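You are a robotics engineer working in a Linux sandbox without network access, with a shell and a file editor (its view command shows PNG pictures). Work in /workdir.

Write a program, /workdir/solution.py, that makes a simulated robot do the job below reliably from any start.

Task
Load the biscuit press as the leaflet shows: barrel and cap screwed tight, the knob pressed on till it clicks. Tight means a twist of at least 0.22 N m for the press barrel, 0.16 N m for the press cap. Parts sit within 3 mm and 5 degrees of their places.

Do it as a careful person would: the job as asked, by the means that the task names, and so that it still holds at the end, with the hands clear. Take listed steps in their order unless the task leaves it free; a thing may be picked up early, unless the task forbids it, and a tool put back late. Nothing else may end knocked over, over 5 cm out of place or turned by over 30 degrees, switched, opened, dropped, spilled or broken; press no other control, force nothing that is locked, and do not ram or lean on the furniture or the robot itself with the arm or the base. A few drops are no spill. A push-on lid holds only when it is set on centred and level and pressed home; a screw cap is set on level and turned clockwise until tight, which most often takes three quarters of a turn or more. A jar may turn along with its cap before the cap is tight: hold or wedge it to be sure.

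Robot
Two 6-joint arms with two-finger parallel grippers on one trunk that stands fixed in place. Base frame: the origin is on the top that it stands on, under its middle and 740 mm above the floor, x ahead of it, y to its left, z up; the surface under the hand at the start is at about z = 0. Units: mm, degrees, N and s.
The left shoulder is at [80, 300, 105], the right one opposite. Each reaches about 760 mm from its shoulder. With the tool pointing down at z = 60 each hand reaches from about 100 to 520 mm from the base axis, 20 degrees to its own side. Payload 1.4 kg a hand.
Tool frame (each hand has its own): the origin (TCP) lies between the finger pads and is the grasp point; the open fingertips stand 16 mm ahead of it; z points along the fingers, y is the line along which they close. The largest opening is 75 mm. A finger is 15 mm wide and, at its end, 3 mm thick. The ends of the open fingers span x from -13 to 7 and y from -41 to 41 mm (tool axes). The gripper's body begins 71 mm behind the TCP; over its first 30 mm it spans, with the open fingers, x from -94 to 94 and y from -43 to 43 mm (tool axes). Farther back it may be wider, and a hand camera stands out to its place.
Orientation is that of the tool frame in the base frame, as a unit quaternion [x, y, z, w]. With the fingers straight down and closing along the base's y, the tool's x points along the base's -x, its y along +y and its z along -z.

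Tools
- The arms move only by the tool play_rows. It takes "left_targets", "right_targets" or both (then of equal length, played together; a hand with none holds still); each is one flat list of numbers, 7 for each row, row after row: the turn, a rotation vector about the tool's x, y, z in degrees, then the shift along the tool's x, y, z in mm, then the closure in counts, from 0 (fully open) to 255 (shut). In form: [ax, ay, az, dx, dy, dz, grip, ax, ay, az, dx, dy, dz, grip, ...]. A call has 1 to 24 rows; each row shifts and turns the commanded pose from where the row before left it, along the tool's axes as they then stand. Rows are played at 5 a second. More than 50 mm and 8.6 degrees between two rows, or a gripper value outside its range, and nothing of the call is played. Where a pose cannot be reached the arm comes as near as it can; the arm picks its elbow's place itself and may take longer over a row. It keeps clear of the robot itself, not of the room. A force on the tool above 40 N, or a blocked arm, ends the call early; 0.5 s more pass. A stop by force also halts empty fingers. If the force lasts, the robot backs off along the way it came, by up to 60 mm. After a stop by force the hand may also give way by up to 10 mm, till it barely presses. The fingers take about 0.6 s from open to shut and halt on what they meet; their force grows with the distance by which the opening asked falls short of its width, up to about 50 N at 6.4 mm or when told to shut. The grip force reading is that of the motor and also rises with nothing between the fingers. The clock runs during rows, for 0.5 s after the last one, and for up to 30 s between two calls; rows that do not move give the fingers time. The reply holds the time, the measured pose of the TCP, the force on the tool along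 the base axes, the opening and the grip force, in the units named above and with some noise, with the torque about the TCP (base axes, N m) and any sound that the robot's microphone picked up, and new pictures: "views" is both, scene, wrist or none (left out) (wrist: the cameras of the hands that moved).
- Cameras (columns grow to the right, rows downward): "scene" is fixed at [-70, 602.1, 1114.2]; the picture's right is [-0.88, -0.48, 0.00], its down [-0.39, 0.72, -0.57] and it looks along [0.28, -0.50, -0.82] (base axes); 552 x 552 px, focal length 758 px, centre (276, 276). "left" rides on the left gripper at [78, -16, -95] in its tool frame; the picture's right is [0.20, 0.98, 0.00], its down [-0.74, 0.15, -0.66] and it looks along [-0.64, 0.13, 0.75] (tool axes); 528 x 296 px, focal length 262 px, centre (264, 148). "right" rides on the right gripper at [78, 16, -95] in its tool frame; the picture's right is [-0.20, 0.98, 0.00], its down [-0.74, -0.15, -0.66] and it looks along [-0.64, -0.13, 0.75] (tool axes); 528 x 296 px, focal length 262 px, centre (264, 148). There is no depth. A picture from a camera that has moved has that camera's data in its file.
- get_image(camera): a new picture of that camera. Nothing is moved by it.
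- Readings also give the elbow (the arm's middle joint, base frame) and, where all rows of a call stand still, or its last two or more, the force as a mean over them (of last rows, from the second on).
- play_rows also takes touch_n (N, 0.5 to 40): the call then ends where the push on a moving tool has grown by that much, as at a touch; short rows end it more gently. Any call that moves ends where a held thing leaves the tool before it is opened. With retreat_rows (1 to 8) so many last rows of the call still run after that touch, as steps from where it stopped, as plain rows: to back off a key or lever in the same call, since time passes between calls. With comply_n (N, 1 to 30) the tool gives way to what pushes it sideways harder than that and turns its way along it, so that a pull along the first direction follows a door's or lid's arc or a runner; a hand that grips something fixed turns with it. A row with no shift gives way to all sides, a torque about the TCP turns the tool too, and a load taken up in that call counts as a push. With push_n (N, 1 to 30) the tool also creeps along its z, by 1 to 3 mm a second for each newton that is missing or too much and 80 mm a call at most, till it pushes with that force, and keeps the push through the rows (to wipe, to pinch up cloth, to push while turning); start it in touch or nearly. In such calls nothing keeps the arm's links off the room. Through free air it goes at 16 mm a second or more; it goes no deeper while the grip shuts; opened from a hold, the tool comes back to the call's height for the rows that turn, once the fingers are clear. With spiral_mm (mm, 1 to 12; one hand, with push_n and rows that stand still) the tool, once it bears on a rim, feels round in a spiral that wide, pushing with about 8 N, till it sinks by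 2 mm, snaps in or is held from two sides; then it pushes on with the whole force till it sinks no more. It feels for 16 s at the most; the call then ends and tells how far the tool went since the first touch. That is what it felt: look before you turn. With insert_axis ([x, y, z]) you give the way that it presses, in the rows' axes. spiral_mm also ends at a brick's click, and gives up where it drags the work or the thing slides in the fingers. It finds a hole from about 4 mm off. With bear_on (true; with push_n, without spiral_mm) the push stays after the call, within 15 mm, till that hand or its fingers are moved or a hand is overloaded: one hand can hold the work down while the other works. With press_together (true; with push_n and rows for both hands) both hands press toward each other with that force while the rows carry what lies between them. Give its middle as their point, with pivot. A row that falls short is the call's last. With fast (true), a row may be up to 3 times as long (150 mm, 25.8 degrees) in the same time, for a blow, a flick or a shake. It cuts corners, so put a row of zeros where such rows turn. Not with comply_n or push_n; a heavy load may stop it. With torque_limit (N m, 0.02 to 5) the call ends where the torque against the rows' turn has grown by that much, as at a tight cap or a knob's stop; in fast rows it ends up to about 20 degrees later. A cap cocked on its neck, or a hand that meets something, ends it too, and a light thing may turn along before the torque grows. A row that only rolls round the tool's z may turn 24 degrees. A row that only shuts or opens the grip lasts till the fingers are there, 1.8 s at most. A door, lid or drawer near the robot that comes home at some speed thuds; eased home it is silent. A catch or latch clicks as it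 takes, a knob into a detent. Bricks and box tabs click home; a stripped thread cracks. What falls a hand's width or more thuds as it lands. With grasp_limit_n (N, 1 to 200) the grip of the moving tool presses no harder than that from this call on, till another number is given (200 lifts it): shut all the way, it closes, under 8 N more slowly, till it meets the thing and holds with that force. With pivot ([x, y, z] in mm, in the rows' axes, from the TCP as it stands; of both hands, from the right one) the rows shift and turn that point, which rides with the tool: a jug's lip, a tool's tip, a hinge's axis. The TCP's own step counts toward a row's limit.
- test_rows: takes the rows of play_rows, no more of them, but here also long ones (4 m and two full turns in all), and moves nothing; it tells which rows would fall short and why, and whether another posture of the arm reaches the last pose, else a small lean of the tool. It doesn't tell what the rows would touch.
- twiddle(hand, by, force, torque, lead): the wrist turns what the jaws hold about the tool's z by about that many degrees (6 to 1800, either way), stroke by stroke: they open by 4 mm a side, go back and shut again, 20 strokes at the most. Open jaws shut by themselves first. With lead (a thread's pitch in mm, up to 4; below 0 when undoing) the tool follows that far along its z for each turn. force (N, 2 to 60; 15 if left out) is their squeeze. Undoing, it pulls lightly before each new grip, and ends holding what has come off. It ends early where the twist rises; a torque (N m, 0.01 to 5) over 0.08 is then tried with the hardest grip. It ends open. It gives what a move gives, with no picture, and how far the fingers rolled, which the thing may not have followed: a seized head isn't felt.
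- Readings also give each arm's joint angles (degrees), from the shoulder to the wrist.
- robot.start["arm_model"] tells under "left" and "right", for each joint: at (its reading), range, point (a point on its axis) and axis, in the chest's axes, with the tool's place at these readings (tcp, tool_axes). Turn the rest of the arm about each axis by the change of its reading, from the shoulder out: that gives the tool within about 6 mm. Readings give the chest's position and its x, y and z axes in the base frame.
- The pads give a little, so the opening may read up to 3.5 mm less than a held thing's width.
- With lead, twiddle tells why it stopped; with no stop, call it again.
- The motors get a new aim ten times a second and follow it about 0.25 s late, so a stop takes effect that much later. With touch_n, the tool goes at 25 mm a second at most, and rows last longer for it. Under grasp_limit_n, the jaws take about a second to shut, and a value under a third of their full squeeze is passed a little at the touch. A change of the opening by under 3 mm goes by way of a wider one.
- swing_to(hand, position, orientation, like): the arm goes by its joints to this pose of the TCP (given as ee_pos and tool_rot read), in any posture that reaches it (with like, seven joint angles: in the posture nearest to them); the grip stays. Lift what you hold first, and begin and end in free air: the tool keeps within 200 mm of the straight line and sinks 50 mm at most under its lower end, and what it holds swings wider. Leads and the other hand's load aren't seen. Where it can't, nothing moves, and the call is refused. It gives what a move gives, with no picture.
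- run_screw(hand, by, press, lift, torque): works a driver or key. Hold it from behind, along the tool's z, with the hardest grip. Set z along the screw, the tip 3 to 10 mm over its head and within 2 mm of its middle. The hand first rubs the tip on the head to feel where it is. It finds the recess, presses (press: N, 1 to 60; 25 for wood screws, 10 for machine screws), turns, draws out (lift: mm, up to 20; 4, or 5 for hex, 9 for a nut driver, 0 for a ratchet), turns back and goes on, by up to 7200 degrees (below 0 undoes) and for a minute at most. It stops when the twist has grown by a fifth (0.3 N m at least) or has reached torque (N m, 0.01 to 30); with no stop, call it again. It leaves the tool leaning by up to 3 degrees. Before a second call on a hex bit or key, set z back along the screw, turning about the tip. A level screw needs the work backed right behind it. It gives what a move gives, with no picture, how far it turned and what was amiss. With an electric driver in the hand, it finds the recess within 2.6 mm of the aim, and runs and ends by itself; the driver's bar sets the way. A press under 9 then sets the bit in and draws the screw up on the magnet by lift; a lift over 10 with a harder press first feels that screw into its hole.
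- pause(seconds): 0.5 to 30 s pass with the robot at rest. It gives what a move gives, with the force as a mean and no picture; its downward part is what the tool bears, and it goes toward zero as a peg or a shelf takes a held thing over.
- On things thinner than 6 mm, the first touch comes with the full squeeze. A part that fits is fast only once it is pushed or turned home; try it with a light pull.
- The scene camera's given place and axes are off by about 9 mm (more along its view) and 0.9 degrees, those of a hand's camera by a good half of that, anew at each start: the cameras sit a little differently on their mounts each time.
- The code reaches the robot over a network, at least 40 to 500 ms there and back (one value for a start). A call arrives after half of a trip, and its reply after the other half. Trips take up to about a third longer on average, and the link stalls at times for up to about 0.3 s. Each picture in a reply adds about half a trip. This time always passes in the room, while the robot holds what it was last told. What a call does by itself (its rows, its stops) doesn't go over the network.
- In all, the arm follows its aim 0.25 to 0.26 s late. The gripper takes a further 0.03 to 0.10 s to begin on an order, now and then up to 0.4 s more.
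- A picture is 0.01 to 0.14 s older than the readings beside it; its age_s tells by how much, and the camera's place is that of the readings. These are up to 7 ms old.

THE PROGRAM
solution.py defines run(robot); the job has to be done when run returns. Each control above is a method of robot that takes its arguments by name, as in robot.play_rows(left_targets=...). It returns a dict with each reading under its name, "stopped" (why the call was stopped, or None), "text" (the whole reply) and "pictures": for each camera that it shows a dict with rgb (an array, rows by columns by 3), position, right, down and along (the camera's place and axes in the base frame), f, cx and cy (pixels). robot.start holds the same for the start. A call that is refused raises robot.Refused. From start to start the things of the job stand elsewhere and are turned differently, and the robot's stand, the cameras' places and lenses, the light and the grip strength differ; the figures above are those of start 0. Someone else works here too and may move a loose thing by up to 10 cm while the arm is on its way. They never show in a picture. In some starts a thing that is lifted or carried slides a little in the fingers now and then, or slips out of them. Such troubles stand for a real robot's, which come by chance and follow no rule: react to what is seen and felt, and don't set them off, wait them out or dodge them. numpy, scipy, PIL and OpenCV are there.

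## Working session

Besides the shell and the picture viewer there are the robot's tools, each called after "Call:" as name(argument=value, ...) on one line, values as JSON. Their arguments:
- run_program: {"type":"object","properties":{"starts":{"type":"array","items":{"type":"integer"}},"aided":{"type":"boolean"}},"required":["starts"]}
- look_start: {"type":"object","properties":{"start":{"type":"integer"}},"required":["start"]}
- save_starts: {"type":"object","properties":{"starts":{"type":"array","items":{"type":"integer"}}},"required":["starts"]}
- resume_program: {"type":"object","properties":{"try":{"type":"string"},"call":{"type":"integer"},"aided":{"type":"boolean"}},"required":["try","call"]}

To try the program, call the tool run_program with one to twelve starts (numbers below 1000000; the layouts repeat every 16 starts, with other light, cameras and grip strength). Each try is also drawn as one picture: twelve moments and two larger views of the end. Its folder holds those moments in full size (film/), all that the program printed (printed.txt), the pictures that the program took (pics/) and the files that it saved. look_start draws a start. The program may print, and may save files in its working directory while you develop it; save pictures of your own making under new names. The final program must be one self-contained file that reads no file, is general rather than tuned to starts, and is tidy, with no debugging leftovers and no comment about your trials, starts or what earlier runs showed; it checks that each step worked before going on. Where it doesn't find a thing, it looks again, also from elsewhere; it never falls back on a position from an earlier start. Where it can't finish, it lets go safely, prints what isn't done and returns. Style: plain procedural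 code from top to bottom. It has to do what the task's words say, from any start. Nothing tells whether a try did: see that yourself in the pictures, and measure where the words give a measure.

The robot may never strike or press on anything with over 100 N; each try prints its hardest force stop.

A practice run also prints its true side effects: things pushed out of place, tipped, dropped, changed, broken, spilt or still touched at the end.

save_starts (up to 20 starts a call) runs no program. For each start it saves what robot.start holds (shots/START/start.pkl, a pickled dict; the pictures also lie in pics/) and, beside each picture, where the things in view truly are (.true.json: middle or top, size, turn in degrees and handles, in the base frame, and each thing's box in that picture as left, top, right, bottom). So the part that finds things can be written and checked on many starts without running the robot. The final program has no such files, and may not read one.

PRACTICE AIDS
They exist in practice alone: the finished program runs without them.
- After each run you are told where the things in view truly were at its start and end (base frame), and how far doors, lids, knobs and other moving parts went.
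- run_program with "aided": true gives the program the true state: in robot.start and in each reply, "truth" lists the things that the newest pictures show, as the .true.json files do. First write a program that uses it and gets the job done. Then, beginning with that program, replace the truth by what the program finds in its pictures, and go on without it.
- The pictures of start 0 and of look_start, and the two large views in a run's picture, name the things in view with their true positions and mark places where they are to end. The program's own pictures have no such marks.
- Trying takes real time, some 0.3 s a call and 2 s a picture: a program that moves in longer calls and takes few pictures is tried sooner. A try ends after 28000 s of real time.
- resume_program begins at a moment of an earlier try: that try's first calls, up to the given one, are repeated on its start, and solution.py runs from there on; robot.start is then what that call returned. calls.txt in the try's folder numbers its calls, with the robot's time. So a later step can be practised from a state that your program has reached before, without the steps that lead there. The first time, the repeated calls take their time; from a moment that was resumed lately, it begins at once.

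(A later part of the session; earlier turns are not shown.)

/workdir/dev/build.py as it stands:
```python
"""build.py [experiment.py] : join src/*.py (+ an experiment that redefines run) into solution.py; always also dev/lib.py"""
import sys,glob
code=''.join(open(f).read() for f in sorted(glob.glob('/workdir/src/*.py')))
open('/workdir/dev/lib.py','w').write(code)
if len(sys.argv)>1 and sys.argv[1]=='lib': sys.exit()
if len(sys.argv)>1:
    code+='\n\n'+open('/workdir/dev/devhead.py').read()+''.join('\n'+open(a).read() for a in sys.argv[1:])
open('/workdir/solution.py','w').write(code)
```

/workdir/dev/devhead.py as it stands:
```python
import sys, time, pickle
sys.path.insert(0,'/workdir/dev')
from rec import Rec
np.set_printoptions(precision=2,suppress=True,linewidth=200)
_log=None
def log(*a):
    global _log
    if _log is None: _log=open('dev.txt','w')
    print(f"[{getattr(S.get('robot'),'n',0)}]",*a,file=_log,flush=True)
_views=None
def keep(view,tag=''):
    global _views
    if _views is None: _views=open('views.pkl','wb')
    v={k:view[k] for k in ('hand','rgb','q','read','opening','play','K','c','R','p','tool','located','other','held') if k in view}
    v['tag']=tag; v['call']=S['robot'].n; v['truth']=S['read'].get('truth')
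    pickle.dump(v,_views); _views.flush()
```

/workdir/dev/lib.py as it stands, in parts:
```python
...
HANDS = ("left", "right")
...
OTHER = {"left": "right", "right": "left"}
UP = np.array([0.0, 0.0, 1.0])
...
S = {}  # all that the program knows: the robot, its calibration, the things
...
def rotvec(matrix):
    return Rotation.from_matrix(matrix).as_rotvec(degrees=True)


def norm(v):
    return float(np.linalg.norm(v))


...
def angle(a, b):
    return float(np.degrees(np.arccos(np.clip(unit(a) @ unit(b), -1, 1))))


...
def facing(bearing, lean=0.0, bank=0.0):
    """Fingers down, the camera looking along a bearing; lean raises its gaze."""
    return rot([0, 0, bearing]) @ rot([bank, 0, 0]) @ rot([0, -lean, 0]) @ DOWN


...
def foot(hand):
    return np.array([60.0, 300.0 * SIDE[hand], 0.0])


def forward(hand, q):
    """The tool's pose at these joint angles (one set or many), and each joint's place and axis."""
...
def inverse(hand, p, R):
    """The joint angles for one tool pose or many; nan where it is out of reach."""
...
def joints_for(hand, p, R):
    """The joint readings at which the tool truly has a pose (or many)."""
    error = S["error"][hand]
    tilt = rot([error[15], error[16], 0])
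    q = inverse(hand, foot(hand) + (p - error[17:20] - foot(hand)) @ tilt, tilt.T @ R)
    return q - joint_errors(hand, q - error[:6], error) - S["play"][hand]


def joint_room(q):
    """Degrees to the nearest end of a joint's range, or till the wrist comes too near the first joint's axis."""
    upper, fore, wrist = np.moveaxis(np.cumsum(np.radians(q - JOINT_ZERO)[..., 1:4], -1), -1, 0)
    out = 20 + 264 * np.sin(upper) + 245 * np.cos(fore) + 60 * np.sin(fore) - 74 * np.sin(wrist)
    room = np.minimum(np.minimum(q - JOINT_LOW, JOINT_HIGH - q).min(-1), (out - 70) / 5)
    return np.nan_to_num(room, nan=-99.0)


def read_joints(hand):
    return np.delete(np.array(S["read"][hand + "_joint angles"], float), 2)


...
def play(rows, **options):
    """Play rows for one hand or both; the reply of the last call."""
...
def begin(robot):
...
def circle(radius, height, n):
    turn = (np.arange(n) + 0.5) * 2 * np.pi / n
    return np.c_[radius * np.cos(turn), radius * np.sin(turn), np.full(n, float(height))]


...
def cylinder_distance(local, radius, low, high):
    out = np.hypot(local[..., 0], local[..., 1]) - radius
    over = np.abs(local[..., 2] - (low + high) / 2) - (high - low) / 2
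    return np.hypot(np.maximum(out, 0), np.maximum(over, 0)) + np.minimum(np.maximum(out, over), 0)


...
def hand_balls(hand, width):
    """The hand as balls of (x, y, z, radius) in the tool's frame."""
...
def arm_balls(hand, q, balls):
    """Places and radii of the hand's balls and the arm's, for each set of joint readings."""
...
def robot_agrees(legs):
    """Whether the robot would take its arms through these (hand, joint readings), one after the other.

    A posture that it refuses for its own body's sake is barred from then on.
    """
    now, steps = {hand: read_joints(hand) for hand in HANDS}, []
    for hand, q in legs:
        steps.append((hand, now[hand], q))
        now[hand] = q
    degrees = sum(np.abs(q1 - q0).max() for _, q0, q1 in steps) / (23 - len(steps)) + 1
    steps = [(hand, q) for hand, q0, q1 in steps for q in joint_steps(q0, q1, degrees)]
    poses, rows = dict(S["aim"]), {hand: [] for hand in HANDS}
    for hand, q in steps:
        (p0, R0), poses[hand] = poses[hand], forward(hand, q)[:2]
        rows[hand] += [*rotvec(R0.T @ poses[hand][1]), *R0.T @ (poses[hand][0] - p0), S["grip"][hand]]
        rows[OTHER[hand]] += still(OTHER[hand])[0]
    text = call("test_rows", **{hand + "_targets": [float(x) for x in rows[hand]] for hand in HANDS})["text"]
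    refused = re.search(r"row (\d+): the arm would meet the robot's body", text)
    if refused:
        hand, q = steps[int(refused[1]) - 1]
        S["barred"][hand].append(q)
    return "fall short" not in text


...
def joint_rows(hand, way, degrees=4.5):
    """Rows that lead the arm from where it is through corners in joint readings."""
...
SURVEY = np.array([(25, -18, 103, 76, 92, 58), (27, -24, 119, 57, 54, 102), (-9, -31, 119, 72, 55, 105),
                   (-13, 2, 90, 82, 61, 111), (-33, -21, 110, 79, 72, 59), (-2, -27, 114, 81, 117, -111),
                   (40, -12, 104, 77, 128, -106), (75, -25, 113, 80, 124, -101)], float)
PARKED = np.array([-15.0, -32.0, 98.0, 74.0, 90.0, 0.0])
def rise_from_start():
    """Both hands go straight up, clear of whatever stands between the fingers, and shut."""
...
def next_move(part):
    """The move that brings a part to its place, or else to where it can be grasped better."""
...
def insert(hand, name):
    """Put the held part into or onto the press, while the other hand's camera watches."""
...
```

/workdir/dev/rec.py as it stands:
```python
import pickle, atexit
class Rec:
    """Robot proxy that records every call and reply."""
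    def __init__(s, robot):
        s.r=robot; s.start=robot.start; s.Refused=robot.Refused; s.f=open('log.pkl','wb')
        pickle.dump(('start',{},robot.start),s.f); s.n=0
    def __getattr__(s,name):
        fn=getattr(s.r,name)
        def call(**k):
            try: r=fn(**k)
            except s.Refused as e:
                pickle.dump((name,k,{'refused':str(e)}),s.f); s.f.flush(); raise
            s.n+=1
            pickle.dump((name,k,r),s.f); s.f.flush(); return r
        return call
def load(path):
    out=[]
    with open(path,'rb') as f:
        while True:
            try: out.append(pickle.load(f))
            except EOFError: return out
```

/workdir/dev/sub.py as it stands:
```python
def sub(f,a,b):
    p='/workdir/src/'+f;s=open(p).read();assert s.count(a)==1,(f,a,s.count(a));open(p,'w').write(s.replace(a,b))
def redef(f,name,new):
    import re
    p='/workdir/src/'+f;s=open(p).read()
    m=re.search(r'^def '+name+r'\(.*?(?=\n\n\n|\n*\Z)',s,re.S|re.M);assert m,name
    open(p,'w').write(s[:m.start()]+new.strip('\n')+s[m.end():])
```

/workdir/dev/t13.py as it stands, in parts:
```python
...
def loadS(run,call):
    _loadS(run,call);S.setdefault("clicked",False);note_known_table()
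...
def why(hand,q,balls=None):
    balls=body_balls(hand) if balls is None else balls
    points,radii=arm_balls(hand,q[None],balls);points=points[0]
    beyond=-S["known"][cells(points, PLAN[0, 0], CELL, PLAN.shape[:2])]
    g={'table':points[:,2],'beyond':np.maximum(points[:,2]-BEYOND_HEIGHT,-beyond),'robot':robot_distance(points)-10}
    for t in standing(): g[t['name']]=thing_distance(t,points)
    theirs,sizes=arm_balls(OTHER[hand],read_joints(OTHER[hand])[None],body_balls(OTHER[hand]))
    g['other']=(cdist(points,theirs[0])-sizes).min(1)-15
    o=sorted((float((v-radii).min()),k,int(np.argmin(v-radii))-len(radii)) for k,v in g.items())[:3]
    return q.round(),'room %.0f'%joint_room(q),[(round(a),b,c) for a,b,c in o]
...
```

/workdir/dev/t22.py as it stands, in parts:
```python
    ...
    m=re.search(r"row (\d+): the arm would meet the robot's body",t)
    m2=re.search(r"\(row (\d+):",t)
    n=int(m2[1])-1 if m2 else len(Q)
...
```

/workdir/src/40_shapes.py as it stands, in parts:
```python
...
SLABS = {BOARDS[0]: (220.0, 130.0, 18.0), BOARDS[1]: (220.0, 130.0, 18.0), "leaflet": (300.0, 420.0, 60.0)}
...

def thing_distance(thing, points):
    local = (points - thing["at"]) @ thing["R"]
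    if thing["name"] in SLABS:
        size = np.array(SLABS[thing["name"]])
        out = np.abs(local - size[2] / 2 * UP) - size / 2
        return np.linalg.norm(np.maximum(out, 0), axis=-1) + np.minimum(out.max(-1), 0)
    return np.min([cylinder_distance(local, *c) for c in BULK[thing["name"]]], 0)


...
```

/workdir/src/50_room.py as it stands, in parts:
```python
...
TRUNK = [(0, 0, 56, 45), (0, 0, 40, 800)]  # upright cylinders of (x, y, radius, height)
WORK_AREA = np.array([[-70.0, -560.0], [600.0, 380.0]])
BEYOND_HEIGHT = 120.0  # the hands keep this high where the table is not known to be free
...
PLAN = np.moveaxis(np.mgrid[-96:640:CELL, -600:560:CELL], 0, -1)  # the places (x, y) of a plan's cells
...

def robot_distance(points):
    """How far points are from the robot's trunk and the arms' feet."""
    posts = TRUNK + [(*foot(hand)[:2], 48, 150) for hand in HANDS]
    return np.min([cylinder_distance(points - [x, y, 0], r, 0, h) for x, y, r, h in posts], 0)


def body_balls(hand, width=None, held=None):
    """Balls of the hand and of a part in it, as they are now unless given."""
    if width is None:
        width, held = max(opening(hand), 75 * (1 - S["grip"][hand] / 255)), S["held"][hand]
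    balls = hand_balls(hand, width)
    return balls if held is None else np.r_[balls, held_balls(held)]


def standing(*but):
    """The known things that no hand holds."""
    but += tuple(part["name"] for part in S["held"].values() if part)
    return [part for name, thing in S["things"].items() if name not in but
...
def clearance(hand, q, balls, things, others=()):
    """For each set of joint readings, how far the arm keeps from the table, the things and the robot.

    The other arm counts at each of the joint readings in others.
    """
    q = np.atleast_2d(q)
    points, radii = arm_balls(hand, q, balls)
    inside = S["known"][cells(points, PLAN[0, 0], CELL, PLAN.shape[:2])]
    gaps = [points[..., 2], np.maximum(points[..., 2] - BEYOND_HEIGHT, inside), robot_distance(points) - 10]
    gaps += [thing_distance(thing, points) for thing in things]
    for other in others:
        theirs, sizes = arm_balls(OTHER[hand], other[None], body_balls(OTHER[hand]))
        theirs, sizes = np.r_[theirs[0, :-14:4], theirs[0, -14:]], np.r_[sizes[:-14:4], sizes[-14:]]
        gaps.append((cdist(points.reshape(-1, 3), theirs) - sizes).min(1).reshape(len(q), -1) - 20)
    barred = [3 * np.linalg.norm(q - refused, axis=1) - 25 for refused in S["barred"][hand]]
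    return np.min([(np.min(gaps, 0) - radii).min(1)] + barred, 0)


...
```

View /tmp/m.png

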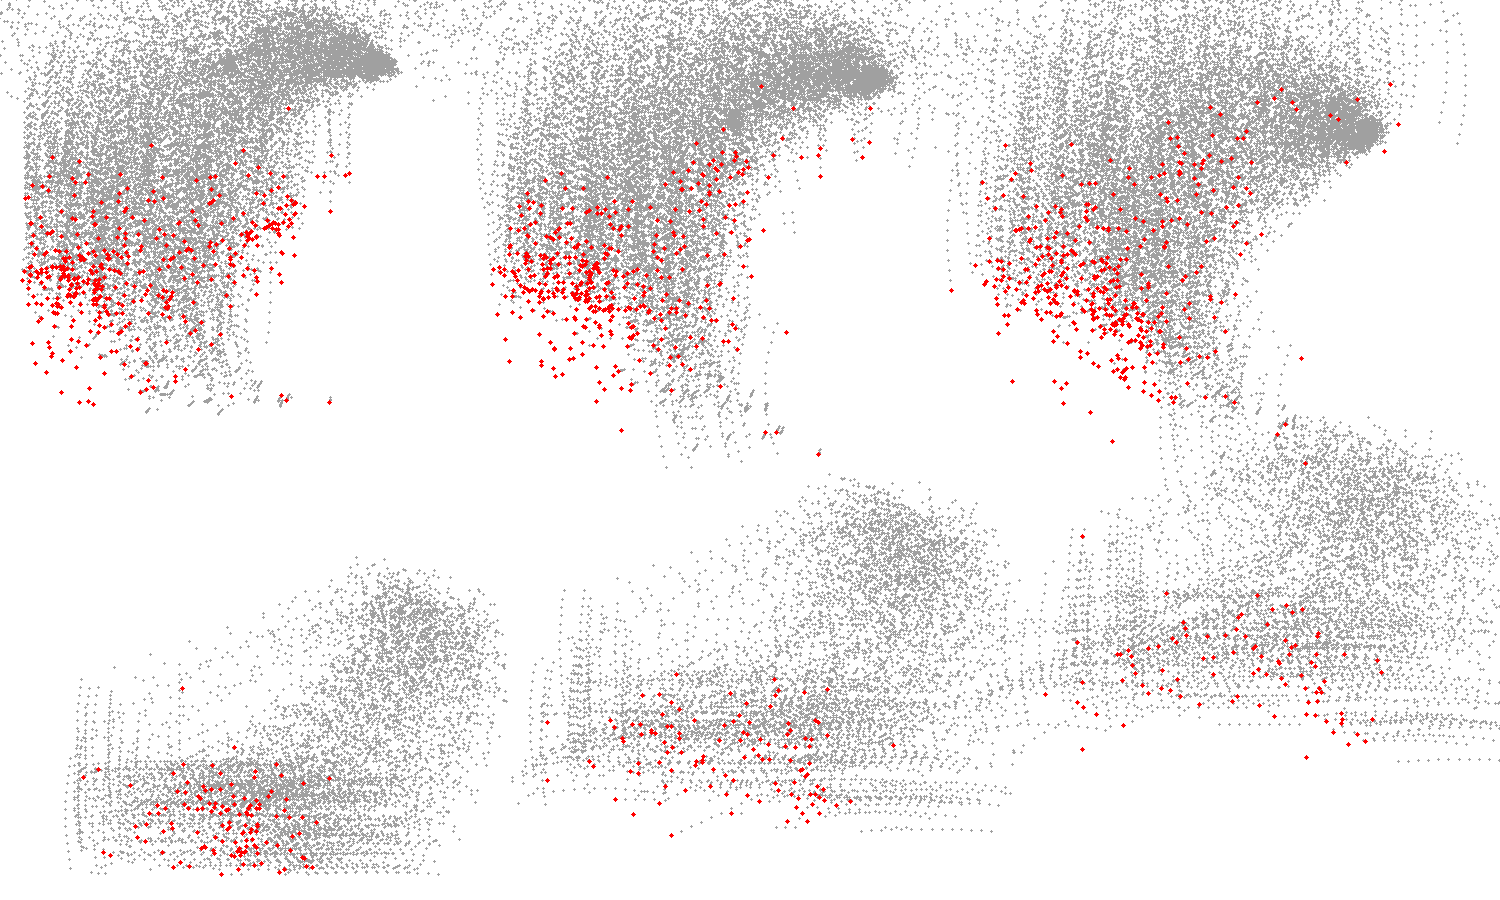

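```bash
cd /workdir/dev; cat > t23.py <<'E'
import re,pickle,numpy as np,collections
from lib import *
np.set_printoptions(precision=0,suppress=True,linewidth=200)
data=pickle.load(open('cache/probe.pkl','rb'))
S.update(error={h:np.zeros(20) for h in HANDS})
rows=[]
def seg(P,a,b):
    d=b-a;t=np.clip(((P-a[:,None])*d[:,None]).sum(2)/(d*d).sum(1)[:,None],0,1);return np.linalg.norm(P-a[:,None]-t[...,None]*d[:,None],axis=2)
F=[];Y=[];W=[];QQ=[]
for hand in HANDS:
  for op in (0,1):
    d=[x for x in data if x[0]==hand and x[2]==op];q=np.array([x[1] for x in d]);y=np.array([x[3] for x in d])
    balls=hand_balls(hand,75*op);P,r=arm_balls(hand,q,balls);J=forward(hand,q)[2];n=len(balls)
    pole=np.hypot(P[...,0],P[...,1])-r
    ft=cylinder_distance(P-foot(hand),0,0,105)-r
    ft2=cylinder_distance(P-foot(OTHER[hand]),0,0,105)-r
    up=(seg(P,J[1][0],J[2][0])-r)[:,:n]
    F.append(np.c_[pole.min(1),ft[:,:n].min(1),up.min(1),ft2.min(1)]);Y.append(y);W.append(np.c_[pole.argmin(1)-len(r),ft[:,:n].argmin(1)-len(r),up.argmin(1)-len(r),ft2.argmin(1)-len(r)]);QQ.append(q)
F,Y,W,QQ=map(np.concatenate,(F,Y,W,QQ))
for k,nm in enumerate(('pole','foot','upper','foot2')):
    print(nm,'accepted lowest',np.percentile(F[Y==0,k],[0,0.1,0.5,1,2,5]),'refused',np.percentile(F[Y==1,k],[0,5,25,50,75,95]))
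import cv2
img=np.full((620,1240,3),255,np.uint8)
for i in np.argsort(Y):
    c=(0,0,255) if Y[i] else (160,160,160)
    cv2.circle(img,(int(2*F[i,0]),int(600-2*F[i,1])),1+int(Y[i]),c,-1)
    cv2.circle(img,(int(620+2*F[i,0]),int(600-2*F[i,2])),1+int(Y[i]),c,-1)
for v in range(0,300,50):
    for o in (0,620): cv2.line(img,(o+2*v,0),(o+2*v,600),(255,200,200));
    cv2.line(img,(0,600-2*v),(1240,600-2*v),(255,200,200))
cv2.imwrite('/tmp/m.png',img)
E
OMP_NUM_THREADS=1 python3 t23.py
```

```text
pole accepted lowest [-46. -34. -20.  -9.  -1.  15.] refused [-40. -21.  -4.   7.  40. 179.]
foot accepted lowest [28. 44. 62. 69. 77. 93.] refused [ 22.  54. 102. 187. 232. 311.]
upper accepted lowest [18. 26. 35. 41. 49. 64.] refused [ 10.  24.  74. 149. 189. 230.]
foot2 accepted lowest [ 23.  57.  82.  99. 121. 172.] refused [ 47. 155. 237. 288. 348. 435.]
```

View /tmp/m.png

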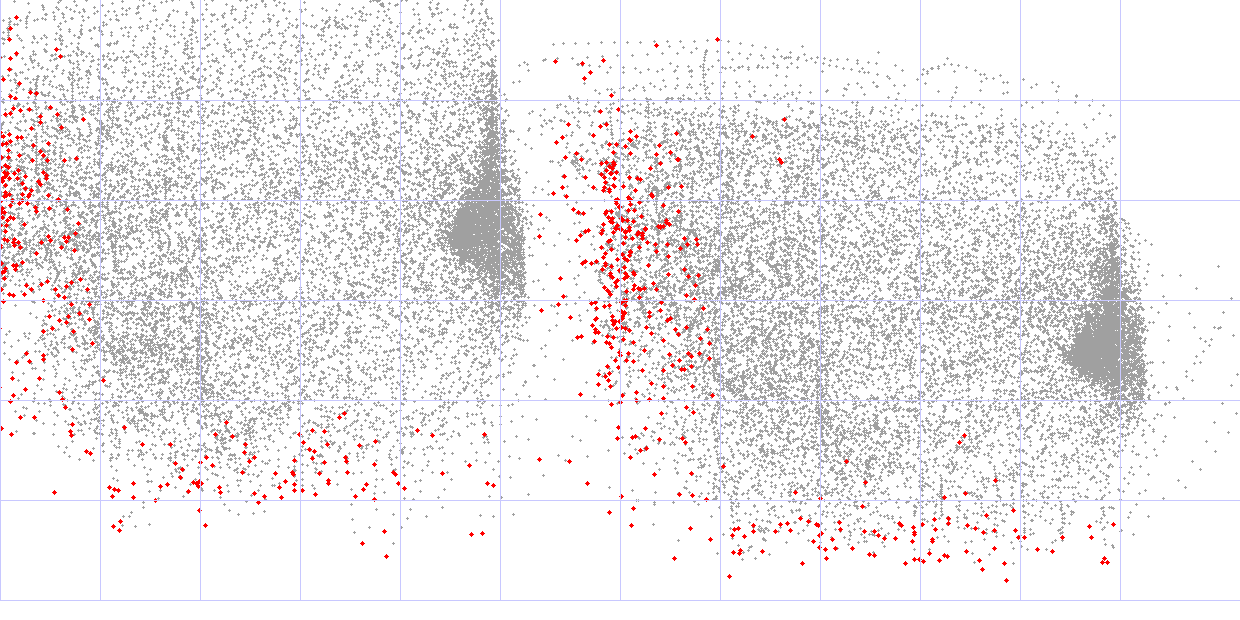

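```bash
cd /workdir/dev; cat >> t23.py <<'E'
HH=np.concatenate([[h]*sum(1 for x in data if x[0]==h) for h in HANDS])
print('unexplained')
for i in np.flatnonzero((Y==1)&(F[:,0]>50)&(F[:,2]>48)):
    p,R,J=forward(HH[i],QQ[i]);print(HH[i],QQ[i],F[i],W[i],'tcp',p,'cam',p+R@[78,0,-95],'wr',J[4][0])
print('66')
last=None
for d,hand,q,qo,bad,sh in pickle.load(open('cache/oracle.pkl','rb')):
    if bad and (last is None or norm(q-last)>6):
        last=q;q=q[None]
        balls=hand_balls(hand,75);P,r=arm_balls(hand,q,balls);J=forward(hand,q)[2];n=len(balls)
        print(hand,q,(np.hypot(P[...,0],P[...,1])-r).min().round(),(cylinder_distance(P-foot(hand),0,0,105)-r)[:,:n].min().round(),(seg(P,J[1][0],J[2][0])-r)[:,:n].min().round(),(cylinder_distance(P-foot(OTHER[hand]),0,0,105)-r).min().round())
E
OMP_NUM_THREADS=1 python3 t23.py; grep -m3 -n "fall short" /workdir/runs/032_start66/dev.txt | cut -c1-400; python3 - <<'E'
import sys;sys.path.insert(0,'/workdir/dev')
from rec import load
L=load('/workdir/runs/032_start66/log.pkl')
for n,k,r in L:
    if n=='test_rows' and 'fall' in r['text']: print(r['text']);break
print({k:v for k,v in L[0][2].items() if 'chest' in k})
E
```

```text
pole accepted lowest [-46. -34. -20.  -9.  -1.  15.] refused [-40. -21.  -4.   7.  40. 179.]
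foot accepted lowest [28. 44. 62. 69. 77. 93.] refused [ 22.  54. 102. 187. 232. 311.]
upper accepted lowest [18. 26. 35. 41. 49. 64.] refused [ 10.  24.  74. 149. 189. 230.]
foot2 accepted lowest [ 23.  57.  82.  99. 121. 172.] refused [ 47. 155. 237. 288. 348. 435.]
unexplained
left [75. 66. 33. 83. 70. 80.] [ 81. 459. 219.  63.] [ -5 -15  -8 -11] tcp [  94. -206.   16.] cam [  53. -208.  132.] wr [ 192. -193.  157.]
left [77. 55. 48. 72. 78. 74.] [ 66. 446. 232.  82.] [ -5 -15  -8 -19] tcp [  97. -200.   34.] cam [  38. -182.  141.] wr [ 172. -181.  188.]
left [74. 63. 45. 65. 54. 89.] [ 82. 480. 240.  48.] [  -5  -25   -8 -221] tcp [  75. -245.   27.] cam [  62. -231.  148.] wr [ 199. -197.  136.]
left [75. 63. 37. 81. 69. 76.] [ 80. 437. 220.  61.] [  -5  -74   -8 -177] tcp [  91. -200.   27.] cam [  52. -194.  144.] wr [ 192. -188.  166.]
right [ 68. -22. 142.  69.  91.  77.] [113.  89.  69. 420.] [-11 -24 -24 -11] tcp [  66. -181.   42.] cam [  -7. -153.  137.] wr [ 117. -161.  205.]
right [ 53.   6. 133.  71.  89.  26.] [170.  91.  79. 399.] [ -11 -221  -11   -1] tcp [ 104. -205.   35.] cam [  69. -197.  152.] wr [ 192. -127.  160.]
right [116. -28. 139.  75.  92. -41.] [123.  78.  59. 431.] [  -1 -134 -134  -44] tcp [  52. -206.   71.] cam [ 116. -229.  174.] wr [  -1. -175.  232.]
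right [ 54.   6. 136.  66.  78.  10.] [162.  84.  51. 395.] [-25 -11 -11  -1] tcp [  84. -194.   24.] cam [  75. -218.  144.] wr [ 184. -128.  148.]
right [112.  -7. 132.  72. 107. -29.] [ 52. 110.  67. 367.] [ -1 -11 -11 -44] tcp [  79. -164.   70.] cam [ 100. -195.  187.] wr [ -14. -114.  206.]
right [ 40.   7. 138.  67.  77.  26.] [172.  93.  82. 447.] [ -11 -213  -19   -1] tcp [  91. -202.   24.] cam [  77. -197.  146.] wr [ 215. -170.  138.]
right [ 19.   1. 143.  70.  66.  29.] [188.  79.  60. 470.] [-11 -19 -19 -11] tcp [  93. -197.   48.] cam [  95. -200.  171.] wr [ 228. -242.  145.]
right [120.  -6. 144.  62. 107. -48.] [ 88.  68.  54. 404.] [  -1 -106  -74  -53] tcp [  82. -179.   24.] cam [ 112. -175.  144.] wr [ -27. -149.  154.]
right [ 51.  15. 128.  80.  89.  13.] [173.  71.  53. 386.] [ -74 -223  -11   -1] tcp [ 107. -223.   53.] cam [ 100. -206.  175.] wr [ 208. -119.  146.]
right [122. -15. 140.  71.  94. -63.] [100.  69.  51. 411.] [  -1 -134 -134  -73] tcp [  48. -184.   47.] cam [ 105. -158.  153.] wr [ -28. -157.  199.]
66
right [[ 50. -12. 134.  70.  81.  40.]] 143.0 91.0 71.0 407.0
left [[78. 44. 66. 65. 60. 87.]] 64.0 410.0 240.0 68.0
right [[ 81. -18. 135.  69.  78.  50.]] 85.0 91.0 72.0 357.0
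left [[ 80.  36.  85.  46.  61. 104.]] 64.0 388.0 261.0 72.0
right [[ 95. -18. 142.  54.  89.  32.]] 50.0 95.0 83.0 353.0
left [[78. 52. 51. 76. 61. 78.]] 59.0 419.0 227.0 60.0
7:[440]    robot: left hand would fall short: row 15, 16, 17, 18 (row 15: the arm would meet the robot's body; short by 9.0 mm and 1.0 degrees; another posture of the arm reaches the last pose)
15:[454]    robot: right hand would fall short: row 1, 2, 3, 4, 5, 6, 7, 8, 9, 10, 11, 12, 13, 14, 15, 16, 17, 18, 19 (row 1: the arm would meet the robot's body; short by 4.0 mm and 2.0 degrees; another posture of the 
16:[455]    robot: right hand would fall short: row 1, 2, 3, 4, 5, 6, 7, 8, 9, 10, 11, 12, 13, 14, 15, 16 (row 1: the arm would meet the robot's body; short by 5.0 mm and 3.0 degrees; another posture of the arm reaches 
left hand would fall short: row 15, 16, 17, 18 (row 15: the arm would meet the robot's body; short by 9.0 mm and 1.0 degrees; another posture of the arm reaches the last pose)
{'chest position': [0.0, -0.1, 104.9], 'chest axes': [[1.0, 0.0, 0.0], [0.0, 1.0, 0.0], [0.0, 0.0, 1.0]]}
```

```bash
cd /workdir/dev; cat > t24.py <<'E'
import re,pickle,numpy as np,itertools
from lib import *
np.set_printoptions(precision=0,suppress=True,linewidth=200)
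data=pickle.load(open('cache/probe.pkl','rb'))
data+=[(h,q,1,1) for d,h,q,qo,bad,sh in pickle.load(open('cache/oracle.pkl','rb')) if bad]
S.update(error={h:np.zeros(20) for h in HANDS})
def seg(P,a,b):
    d=b-a;t=np.clip(((P-a[:,None])*d[:,None]).sum(2)/(d*d).sum(1)[:,None],0,1);return np.linalg.norm(P-a[:,None]-t[...,None]*d[:,None],axis=2)
PP=[];Y=[];PO=[];UPA=[]
for hand in HANDS:
  for op in (0,1):
    d=[x for x in data if x[0]==hand and x[2]==op];q=np.array([x[1] for x in d]);y=np.array([x[3] for x in d])
    balls=hand_balls(hand,75*op);P,r=arm_balls(hand,q,balls);J=forward(hand,q)[2];n=len(balls)
    PO.append((np.hypot(P[...,0],P[...,1])-r).min(1));UPA.append((seg(P,J[1][0],J[2][0])-r)[:,:n].min(1));PP.append(P[:,:n]);Y.append(y)
r=r[:n];PP,Y,PO,UPA=map(np.concatenate,(PP,Y,PO,UPA))
L=PP-[60,-300,0];near=(np.linalg.norm(L,axis=2)-r).min(1)<170
sel=near&((Y==0)|((PO>50)&(UPA>45)))
L=L[sel];y=Y[sel];print(len(y),y.sum())
res=[]
for hx,hy,h in itertools.product((0,20,36,50),(50,64,80,100),(0,20,40,55,70,105)):
    o=np.abs(L-[0,0,h/2])-[hx,hy,h/2]
    d=(np.linalg.norm(np.maximum(o,0),axis=2)+np.minimum(o.max(2),0)-r).min(1)
    t=np.percentile(d[y==1],95)
    res.append((int(((d<t)&(y==0)).sum()),hx,hy,h,round(t,1),np.percentile(d[y==1],[0,25,50,100]),np.percentile(d[y==0],[0,1,3])))
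for x in sorted(res,key=lambda x:x[0])[:10]: print(x)
E
OMP_NUM_THREADS=1 python3 t24.py
```

```text
3043 45
(184, 20, 100, 40, np.float64(17.5), array([-18.,   2.,  11.,  34.]), array([-15.,   0.,   9.]))
(252, 20, 100, 55, np.float64(13.4), array([-18., -11.,   2.,  29.]), array([-16.,  -5.,   2.]))
(261, 36, 100, 40, np.float64(17.4), array([-18.,   2.,   2.,  33.]), array([-19.,  -5.,   4.]))
(264, 0, 80, 20, np.float64(50.0), array([ 0., 25., 36., 67.]), array([ 5., 26., 35.]))
(273, 0, 80, 40, np.float64(39.1), array([ 0.,  6., 22., 58.]), array([ 4., 16., 25.]))
(294, 0, 100, 20, np.float64(44.8), array([ 0., 17., 25., 52.]), array([ 0., 16., 26.]))
(296, 20, 80, 20, np.float64(43.7), array([-8., 22., 26., 62.]), array([-1., 18., 29.]))
(307, 0, 80, 0, np.float64(65.2), array([13., 40., 42., 79.]), array([11., 37., 47.]))
(307, 20, 100, 20, np.float64(37.2), array([-8., 15., 17., 48.]), array([-6.,  9., 18.]))
(309, 0, 64, 20, np.float64(59.5), array([ 0., 29., 41., 79.]), array([19., 35., 43.]))
```

```bash
cd /workdir/dev; cat > e7.py <<'E'
def run(robot):
    begin(robot);rise_from_start()
    play({hand: joint_rows(hand, [PARKED]) for hand in HANDS})
    rng=np.random.default_rng(2);out=[];hand='right'
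    while len(out)<700:
        p=np.array([rng.uniform(-40,150),rng.uniform(-235,-140),rng.uniform(12,40)])
        R=facing(rng.uniform(0,360),rng.uniform(-35,35),rng.uniform(-8,8))
        q=inverse(hand,p,R)
        if not joint_room(q)>3: continue
        vias=[inverse(hand,p+np.array(d),R) for d in ((0,0,100),(0,60,60),(70,50,30),(0,70,0))]
        vias=[v for v in vias if joint_room(v)>2]
        if not vias: continue
        via=vias[rng.integers(len(vias))]
        q0=read_joints(hand);mid=(q0+via)/2;mid[1]-=5;mid[2]-=15
        Q=np.r_[q0+(mid-q0)*np.linspace(0,1,4)[1:,None],mid+(via-mid)*np.linspace(0,1,5)[1:,None],via+(q-via)*np.linspace(0,1,18)[1:,None]]
        if joint_room(Q).min()<0: continue
        rows=[];pose=S['aim'][hand]
        for qq in Q:
            (p0,R0),pose=pose,forward(hand,qq)[:2]
            rows+=[*rotvec(R0.T@pose[1]),*R0.T@(pose[0]-p0),0.0 if len(out)%2 else 255.0]
        try: text=robot.test_rows(**{hand+'_targets':[float(x) for x in rows]})['text']
        except robot.Refused as e: continue
        out.append((hand,Q,text,len(out)%2,read_joints(OTHER[hand])))
    pickle.dump(out,open('probe.pkl','wb'))
E
python3 build.py e7.py
```

```text
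(no output)
```

Call:
run_program(starts=[3], aided=true)

```text
start 3: the program ran to its end; ended at 81 s after 703 calls; force stops 0; side effects: none; picture: runs/034_start3/film.png
truly, at the start (base frame, mm): press foot ring middle [243.0, 10.0, 15.0], turned 44.0 degrees; star disc middle [201.0, 213.0, 31.0], turned -98.0 degrees; plain dough roll middle [140.0, 60.0, 15.0], turned -176.0 degrees; cocoa dough roll middle [100.0, 178.0, 15.0], turned -32.0 degrees; press plunger middle [233.0, -136.0, 71.0], turned 47.0 degrees; press barrel middle [354.0, -27.0, 55.0], turned -19.0 degrees; press cap middle [246.0, -251.0, 12.0], turned -43.0 degrees; plunger knob middle [220.0, 303.0, 13.0], turned 15.0 degrees; dough board middle [269.0, 203.0, 15.0], turned -98.0 degrees; press parts board middle [255.0, -140.0, 9.0], turned -90.0 degrees; biscuit press leaflet middle [519.0, -7.0, 133.0], turned -92.0 degrees; cake feeding leaflet middle [464.0, 725.0, 133.0], turned -90.0 degrees
truly, at the end (base frame, mm): press foot ring middle [243.0, 10.0, 15.0], turned 44.0 degrees; star disc middle [201.0, 213.0, 31.0], turned -98.0 degrees; plain dough roll middle [140.0, 60.0, 15.0], turned -176.0 degrees; cocoa dough roll middle [100.0, 178.0, 15.0], turned -32.0 degrees; press plunger middle [233.0, -136.0, 71.0], turned 47.0 degrees; press barrel middle [354.0, -27.0, 55.0], turned -19.0 degrees; press cap middle [246.0, -251.0, 12.0], turned -43.0 degrees; plunger knob middle [220.0, 303.0, 13.0], turned 15.0 degrees; dough board middle [269.0, 203.0, 15.0], turned -98.0 degrees; press parts board middle [255.0, -140.0, 9.0], turned -90.0 degrees
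```

```bash
cd /workdir/dev; cat > t25.py <<'E'
import re,pickle,numpy as np,itertools,collections
from lib import *
from scipy.optimize import minimize
np.set_printoptions(precision=0,suppress=True,linewidth=200)
data=[]
for f in ('033','034'):
  for hand,Q,t,op,qo in pickle.load(open(f'/workdir/runs/{f}_start3/probe.pkl','rb')):
    m=re.search(r"row (\d+): the arm would meet the robot's body",t);m2=re.search(r"\(row (\d+):",t)
    n=int(m2[1])-1 if m2 else len(Q)
    data+=[(hand,q,op,0) for q in Q[max(n-4,0):n]]
    if m: data.append((hand,Q[n],op,1))
pickle.dump(data,open('cache/probe2.pkl','wb'))
S.update(error={h:np.zeros(20) for h in HANDS})
def seg(P,a,b):
    d=b-a;t=np.clip(((P-a[:,None])*d[:,None]).sum(2)/(d*d).sum(1)[:,None],0,1);return np.linalg.norm(P-a[:,None]-t[...,None]*d[:,None],axis=2)
PP=[];Y=[];PO=[];UPA=[];OP=[];T=[]
for hand in HANDS:
  for op in (0,1):
    d=[x for x in data if x[0]==hand and x[2]==op];q=np.array([x[1] for x in d]);y=np.array([x[3] for x in d])
    balls=hand_balls(hand,75*op);P,r=arm_balls(hand,q,balls);p,R,J=forward(hand,q);n=len(balls)
    PO.append((np.hypot(P[...,0],P[...,1])-r).min(1));UPA.append((seg(P,J[1][0],J[2][0])-r)[:,:n].min(1));PP.append(P[:,:n]);Y.append(y);OP.append(0*y+op);T.append(p)
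r=r[:n];PP,Y,PO,UPA,OP,T=map(np.concatenate,(PP,Y,PO,UPA,OP,T))
print('upper: accepted',np.percentile(UPA[Y==0],[0,1,3,10]))
sel=(Y==0)|((PO>50)&(UPA>45));print(sel.sum(),Y[sel].sum())
import cv2
img=np.full((1000,1400,3),255,np.uint8)
# points of accepted hands paint the free space; refused hands show their points that lie outside it
from scipy.spatial import cKDTree
free=PP[Y==0][:,r==0].reshape(-1,3);tree=cKDTree(free)
def put(pt,c,s):
    if pt[2]<100: cv2.circle(img,(int(2*(-pt[1])-100),int(480-2*pt[0])),s,c,-1)
    if 20<pt[0]<100: cv2.circle(img,(int(2*(-pt[1])+600),int(480-2*pt[2])),s,c,-1)
    if -260<pt[1]<-200: cv2.circle(img,(int(2*pt[0]+200),int(980-2*pt[2])),s,c,-1)
for pt in free[::3]: put(pt,(170,170,170),0)
for P in PP[sel&(Y==1)][:,r==0]:
    d=np.linalg.norm((P-[60,-280,20])*[1.5,1,1.5],axis=1);put(P[np.argmin(d)],(0,0,255),2)
for v in (-200,-300): cv2.line(img,(-2*v-100,0),(-2*v-100,500),(255,200,200));cv2.line(img,(-2*v+600,0),(-2*v+600,500),(255,200,200))
for v in (0,50,100): cv2.line(img,(0,480-2*v),(1400,480-2*v),(255,200,200));cv2.line(img,(0,980-2*v),(700,980-2*v),(255,200,200));cv2.line(img,(2*v+200,500),(2*v+200,1000),(255,200,200))
cv2.imwrite('/tmp/m.png',img)
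E
OMP_NUM_THREADS=1 python3 t25.py
```

```text
upper: accepted [18. 32. 38. 49.]
6465 65
```

View /tmp/m.png

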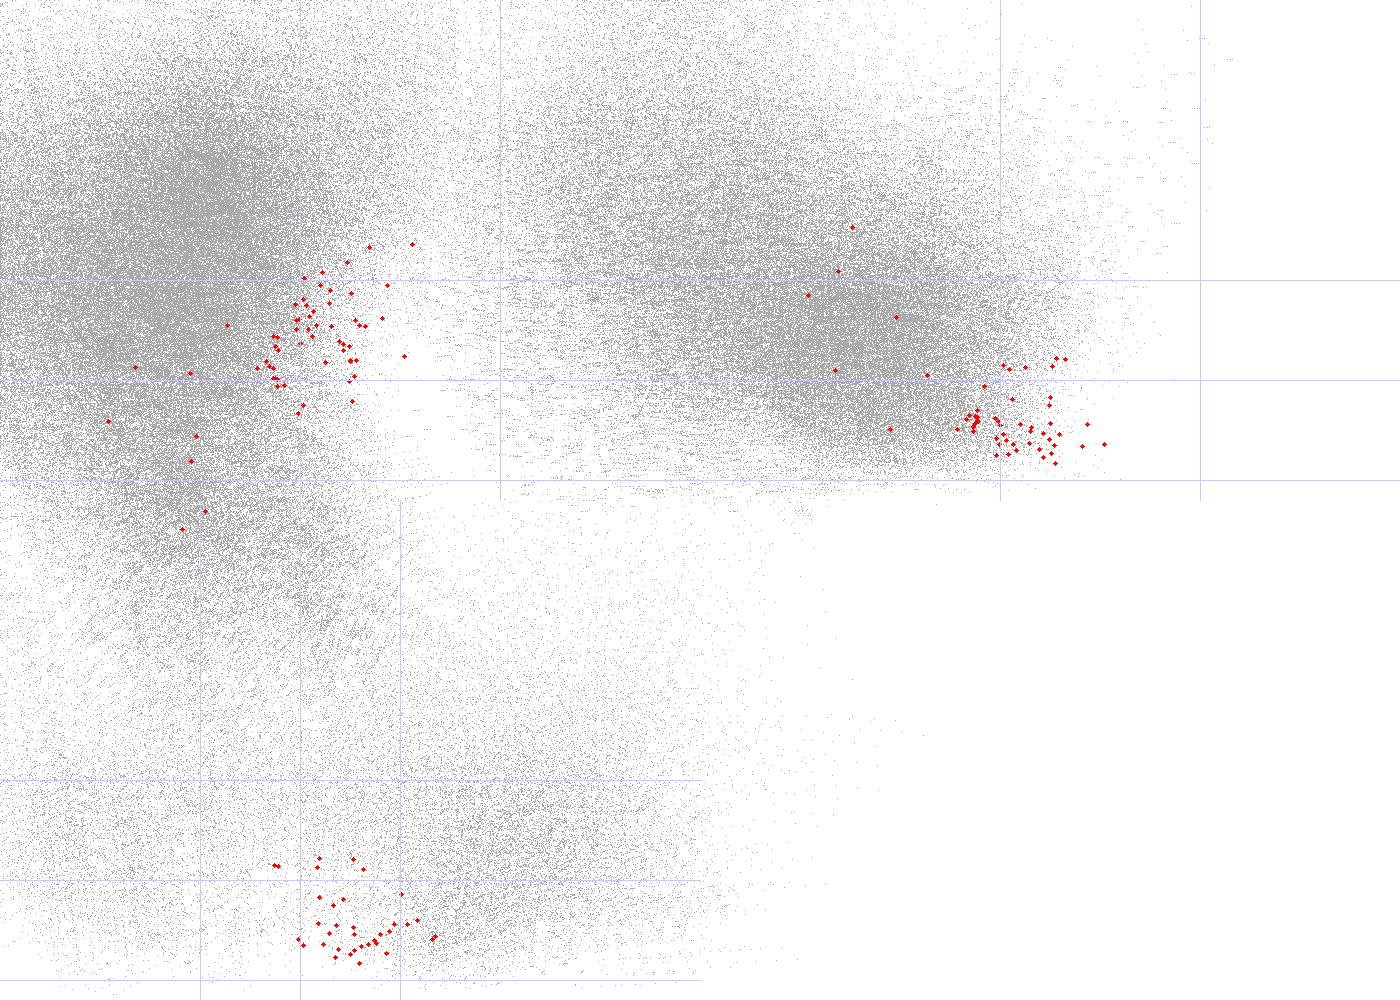

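```bash
cd /workdir/dev; cat > t24.py <<'E'
import re,pickle,numpy as np,itertools
from lib import *
np.set_printoptions(precision=0,suppress=True,linewidth=200)
data=[(h,q,0,b) for h,q,o,b in pickle.load(open('cache/probe2.pkl','rb'))]
data+=[(h,q,1,1) for d,h,q,qo,bad,sh in pickle.load(open('cache/oracle.pkl','rb')) if bad]
S.update(error={h:np.zeros(20) for h in HANDS})
def seg(P,a,b):
    d=b-a;t=np.clip(((P-a[:,None])*d[:,None]).sum(2)/(d*d).sum(1)[:,None],0,1);return np.linalg.norm(P-a[:,None]-t[...,None]*d[:,None],axis=2)
PP=[];Y=[];PO=[];UPA=[];QQ=[];OP=[];HH=[]
for hand in HANDS:
  for op in (0,1):
    d=[x for x in data if x[0]==hand and x[2]==op];q=np.array([x[1] for x in d]);y=np.array([x[3] for x in d])
    balls=hand_balls(hand,75*op);P,r=arm_balls(hand,q,balls);J=forward(hand,q)[2];n=len(balls)
    PO.append((np.hypot(P[...,0],P[...,1])-r).min(1));UPA.append((seg(P,J[1][0],J[2][0])-r)[:,:n].min(1));PP.append(P[:,:n]);Y.append(y);QQ.append(q);OP.append(0*y+op);HH+=[hand]*len(y)
r=r[:n];PP,Y,PO,UPA,QQ,OP=map(np.concatenate,(PP,Y,PO,UPA,QQ,OP))
L0=PP-[60,-300,0];near=(np.linalg.norm(L0,axis=2)-r).min(1)<150
sel=near&((Y==0)|((PO>50)&(UPA>48)))
L=L0[sel];y=Y[sel];print(len(y),y.sum())
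res=[]
def box(L,hx,hy,h):
    o=np.abs(L-[0,0,h/2])-[hx,hy,h/2]
    return (np.linalg.norm(np.maximum(o,0),axis=2)+np.minimum(o.max(2),0)-r).min(1)
for hx,hy,h in itertools.product((0,20,36),(64,80,100),(0,20,40,55,70)):
    d=box(L,hx,hy,h)
    t=np.percentile(d[y==1],90)
    res.append((int(((d<t)&(y==0)).sum()),hx,hy,h,round(t,1),np.percentile(d[y==1],[0,25,50,100]),np.percentile(d[y==0],[0,1,3])))
res.sort(key=lambda x:x[0])
for x in res[:6]: print(x)
B=box(L0,*res[0][1:4])
for i in np.flatnonzero((Y==1)&(PO>50)&(UPA>48)&(B>res[0][4]+2)):
    p,R,J=forward(HH[i],QQ[i]);print(HH[i],OP[i],QQ[i],round(PO[i]),round(UPA[i]),round(B[i]),p,J[4][0])
print('upper: refused',np.percentile(UPA[(Y==1)&(PO>50)&(B>res[0][4]+2)],[0,25,50,75,90,100]),'acc',np.percentile(UPA[Y==0],[0,1,3,10]))
print('pole: refused',np.percentile(PO[(Y==1)&(UPA>50)&(B>res[0][4]+2)],[0,25,50,75,90,97,100]),'acc',np.percentile(PO[Y==0],[0,1,3,10]))
E
OMP_NUM_THREADS=1 python3 t24.py
```

```text
2184 83
(104, 0, 80, 40, np.float64(36.5), array([ 0., 26., 32., 75.]), array([22., 31., 35.]))
(135, 0, 64, 40, np.float64(49.3), array([ 0., 37., 45., 81.]), array([28., 40., 46.]))
(139, 0, 64, 20, np.float64(53.9), array([ 0., 41., 48., 99.]), array([28., 46., 50.]))
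(141, 20, 100, 55, np.float64(12.5), array([-18.,   2.,   7.,  54.]), array([ 0.,  6., 10.]))
(154, 0, 80, 55, np.float64(35.0), array([ 0., 25., 29., 61.]), array([10., 23., 31.]))
(167, 20, 100, 40, np.float64(17.1), array([-18.,   3.,  11.,  61.]), array([ 0.,  9., 13.]))
right 0 [112.  -7. 132.  72. 107. -29.] 52 67 58 [  79. -164.   70.] [ -14. -114.  206.]
right 0 [115. -12. 122.  75.  90. -40.] 64 95 91 [  16. -142.   97.] [ -30. -110.  259.]
right 0 [115.  -3. 134.  62.  97. -53.] 54 114 73 [  46. -138.   31.] [ -30. -106.  182.]
right 0 [124.  -9. 111.  80.  95.  -6.] 70 75 135 [ -25. -142.  137.] [ -67. -112.  301.]
right 0 [126.  -8. 121.  71. 109. -41.] 66 121 131 [  19. -102.  106.] [ -73. -116.  251.]
right 0 [120.  -9. 118.  77. 101. -42.] 65 118 117 [  26. -119.  116.] [ -52. -106.  269.]
right 0 [123.  -7. 112.  85.  98.  -6.] 65 64 114 [  -3. -154.  134.] [ -65. -109.  288.]
right 0 [ 84.  -3. 142.  63. 100. -30.] 77 48 39 [ 118. -218.   22.] [  79. -117.  156.]
right 0 [108.  -9. 135.  59. 117.  91.] 55 130 98 [  34. -109.   28.] [  -4. -106.  196.]
right 0 [110.  -7. 134.  56.  84. -35.] 51 73 75 [   8. -136.   28.] [-14. -98. 194.]
right 0 [ 109.  -10.  135.   60.   84. -110.] 53 124 109 [ 16. -99.  32.] [  -7. -108.  202.]
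right 0 [119.  -8. 136.  56. 108. -57.] 64 126 99 [  54. -106.   45.] [ -39. -118.  189.]
right 0 [121.  -9. 120.  69.  93.   5.] 50 78 122 [ -31. -137.   93.] [ -58. -103.  260.]
right 0 [115. -12. 119.  76. 101. -46.] 54 124 120 [  43. -115.  119.] [ -29. -106.  275.]
right 0 [117. -11. 114.  81. 104. -35.] 53 105 128 [  42. -122.  141.] [ -38. -108.  293.]
right 0 [116.  -7. 119.  75.  74. -86.] 52 157 139 [ -34. -115.   87.] [-41. -93. 258.]
right 0 [116.  -8. 116.  81. 105. -41.] 51 117 119 [  51. -120.  126.] [-38. -98. 271.]
right 1 [ 81. -18. 135.  69.  78.  50.] 85 72 40 [  12. -160.   74.] [  86. -126.  226.]
right 1 [ 81. -18. 135.  69.  78.  50.] 85 72 40 [  13. -160.   74.] [  86. -126.  226.]
upper: refused [ 18.  30.  35.  38.  73. 157.] acc [23. 34. 40. 51.]
pole: refused [-44.  -7.   4.  23.  37.  51.  85.] acc [-46. -21.  -6.  13.]
```

```bash
cd /workdir/dev; python3 - <<'E'
from sub import *
sub('40_shapes.py','''def thing_distance(thing, points):
    local = (points - thing["at"]) @ thing["R"]
    if thing["name"] in SLABS:
        size = np.array(SLABS[thing["name"]])
        out = np.abs(local - size[2] / 2 * UP) - size / 2
        return np.linalg.norm(np.maximum(out, 0), axis=-1) + np.minimum(out.max(-1), 0)
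''','''def box_distance(local, size):
    out = np.abs(local - size[2] / 2 * UP) - np.array(size) / 2
    return np.linalg.norm(np.maximum(out, 0), axis=-1) + np.minimum(out.max(-1), 0)


def thing_distance(thing, points):
    local = (points - thing["at"]) @ thing["R"]
    if thing["name"] in SLABS:
        return box_distance(local, SLABS[thing["name"]])
''')
sub('50_room.py','''WORK_AREA =''','''FOOT_BLOCK = (44.0, 204.0, 55.0)  # what the robot keeps clear of under each arm
WORK_AREA =''')
redef('50_room.py','robot_distance','''
def robot_distance(points):
    """How far points are from the robot's trunk and the arms' feet."""
    posts = TRUNK + [(*foot(hand)[:2], 48, 150) for hand in HANDS]
    gaps = [cylinder_distance(points - [x, y, 0], r, 0, h) for x, y, r, h in posts]
    return np.min(gaps + [box_distance(points - foot(hand), FOOT_BLOCK) for hand in HANDS], 0)


def upper_arm_distance(hand, points):
    """How far the hand's balls are from its own upper arm, for places as arm_balls gives them."""
    along = points[:, -6:-5] - points[:, -7:-6]
    along = along / np.linalg.norm(along, axis=2, keepdims=True)
    out = points - points[:, -6:-5]
    gaps = np.linalg.norm(out - along * np.clip((out * along).sum(2, keepdims=True), -264, 0), axis=2) - 40
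    gaps[:, -7:] = np.inf
    return gaps
''')
sub('50_room.py','def upper_arm_distance(hand, points)','def upper_arm_distance(points)')
sub('50_room.py','''robot_distance(points) - 10]
    gaps += [thing_distance(thing, points) for thing in things]''','''robot_distance(points) - 10]
    gaps += [upper_arm_distance(points)] + [thing_distance(thing, points) for thing in things]''')
E
python3 build.py lib; cat > t26.py <<'E'
from t13 import *
import time
loadS('032_start66',447);S['barred']={h:[] for h in HANDS}
print(S['things']['cap'])
for h in HANDS: print(h,clearance(h,np.r_[SURVEY,[PARKED]],hand_balls(h,75),[]).round())
t=time.time()
try:
    m=next_move(S['things']['cap']);print(m['hand'],m['cost'],m['p'],angle(m['R'][:,2],-UP),m['goal']['at'],joints_for(m['hand'],m['p'],m['R']),time.time()-t)
except Trouble as e: print(e)
# how well does the model agree with the oracle
S.update(error={h:np.zeros(20) for h in HANDS},things={},known=np.full(PLAN.shape[:2],99.))
data=pickle.load(open('cache/probe2.pkl','rb'))
G=[];Y=[]
for h in HANDS:
    q=np.array([x[1] for x in data if x[0]==h]);Y+=[x[3] for x in data if x[0]==h]
    P,r=arm_balls(h,q,hand_balls(h,0));G+=list((np.minimum(robot_distance(P)-10,upper_arm_distance(P))-r).min(1))
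G,Y=np.array(G),np.array(Y)
print('refused with gap >1:',(G[Y==1]>1).mean(),np.sort(G[Y==1])[-30:],'accepted with gap<1',(G[Y==0]<1).mean())
E
OMP_NUM_THREADS=1 python3 t26.py
```

```text
{'name': 'cap', 'at': array([  20.3, -166.1,   -0.3]), 'R': array([[ 1.,  0.,  0.],
       [ 0.,  1., -0.],
       [-0.,  0.,  1.]]), 'fit': np.float64(0.7245591977492424)}
left [88. 81. 67. 98. 84. 69. 93. 76. 64.]
right [ 91.  85.  78. 102.  88.  80.  97.  76.  77.]
right 11.661887752881992 [  20.4 -166.2   19.7] 0.0805545045875374 [ 324. -324.    0.] [ 98.  -16.6 141.9  52.9  89.1  19.4] 4.858969449996948
refused with gap >1: 0.024081115335868188 [-0.6 -0.5 -0.3 -0.1 -0.1  0.1  0.4  0.6  0.8  0.9  1.   1.6  1.9  2.1  2.2  2.6  2.8  3.2  3.7  3.7  4.5  4.9  5.1  5.2 13.8 14.  14.9 15.4 15.7 19.7] accepted with gap<1 0.394375
```

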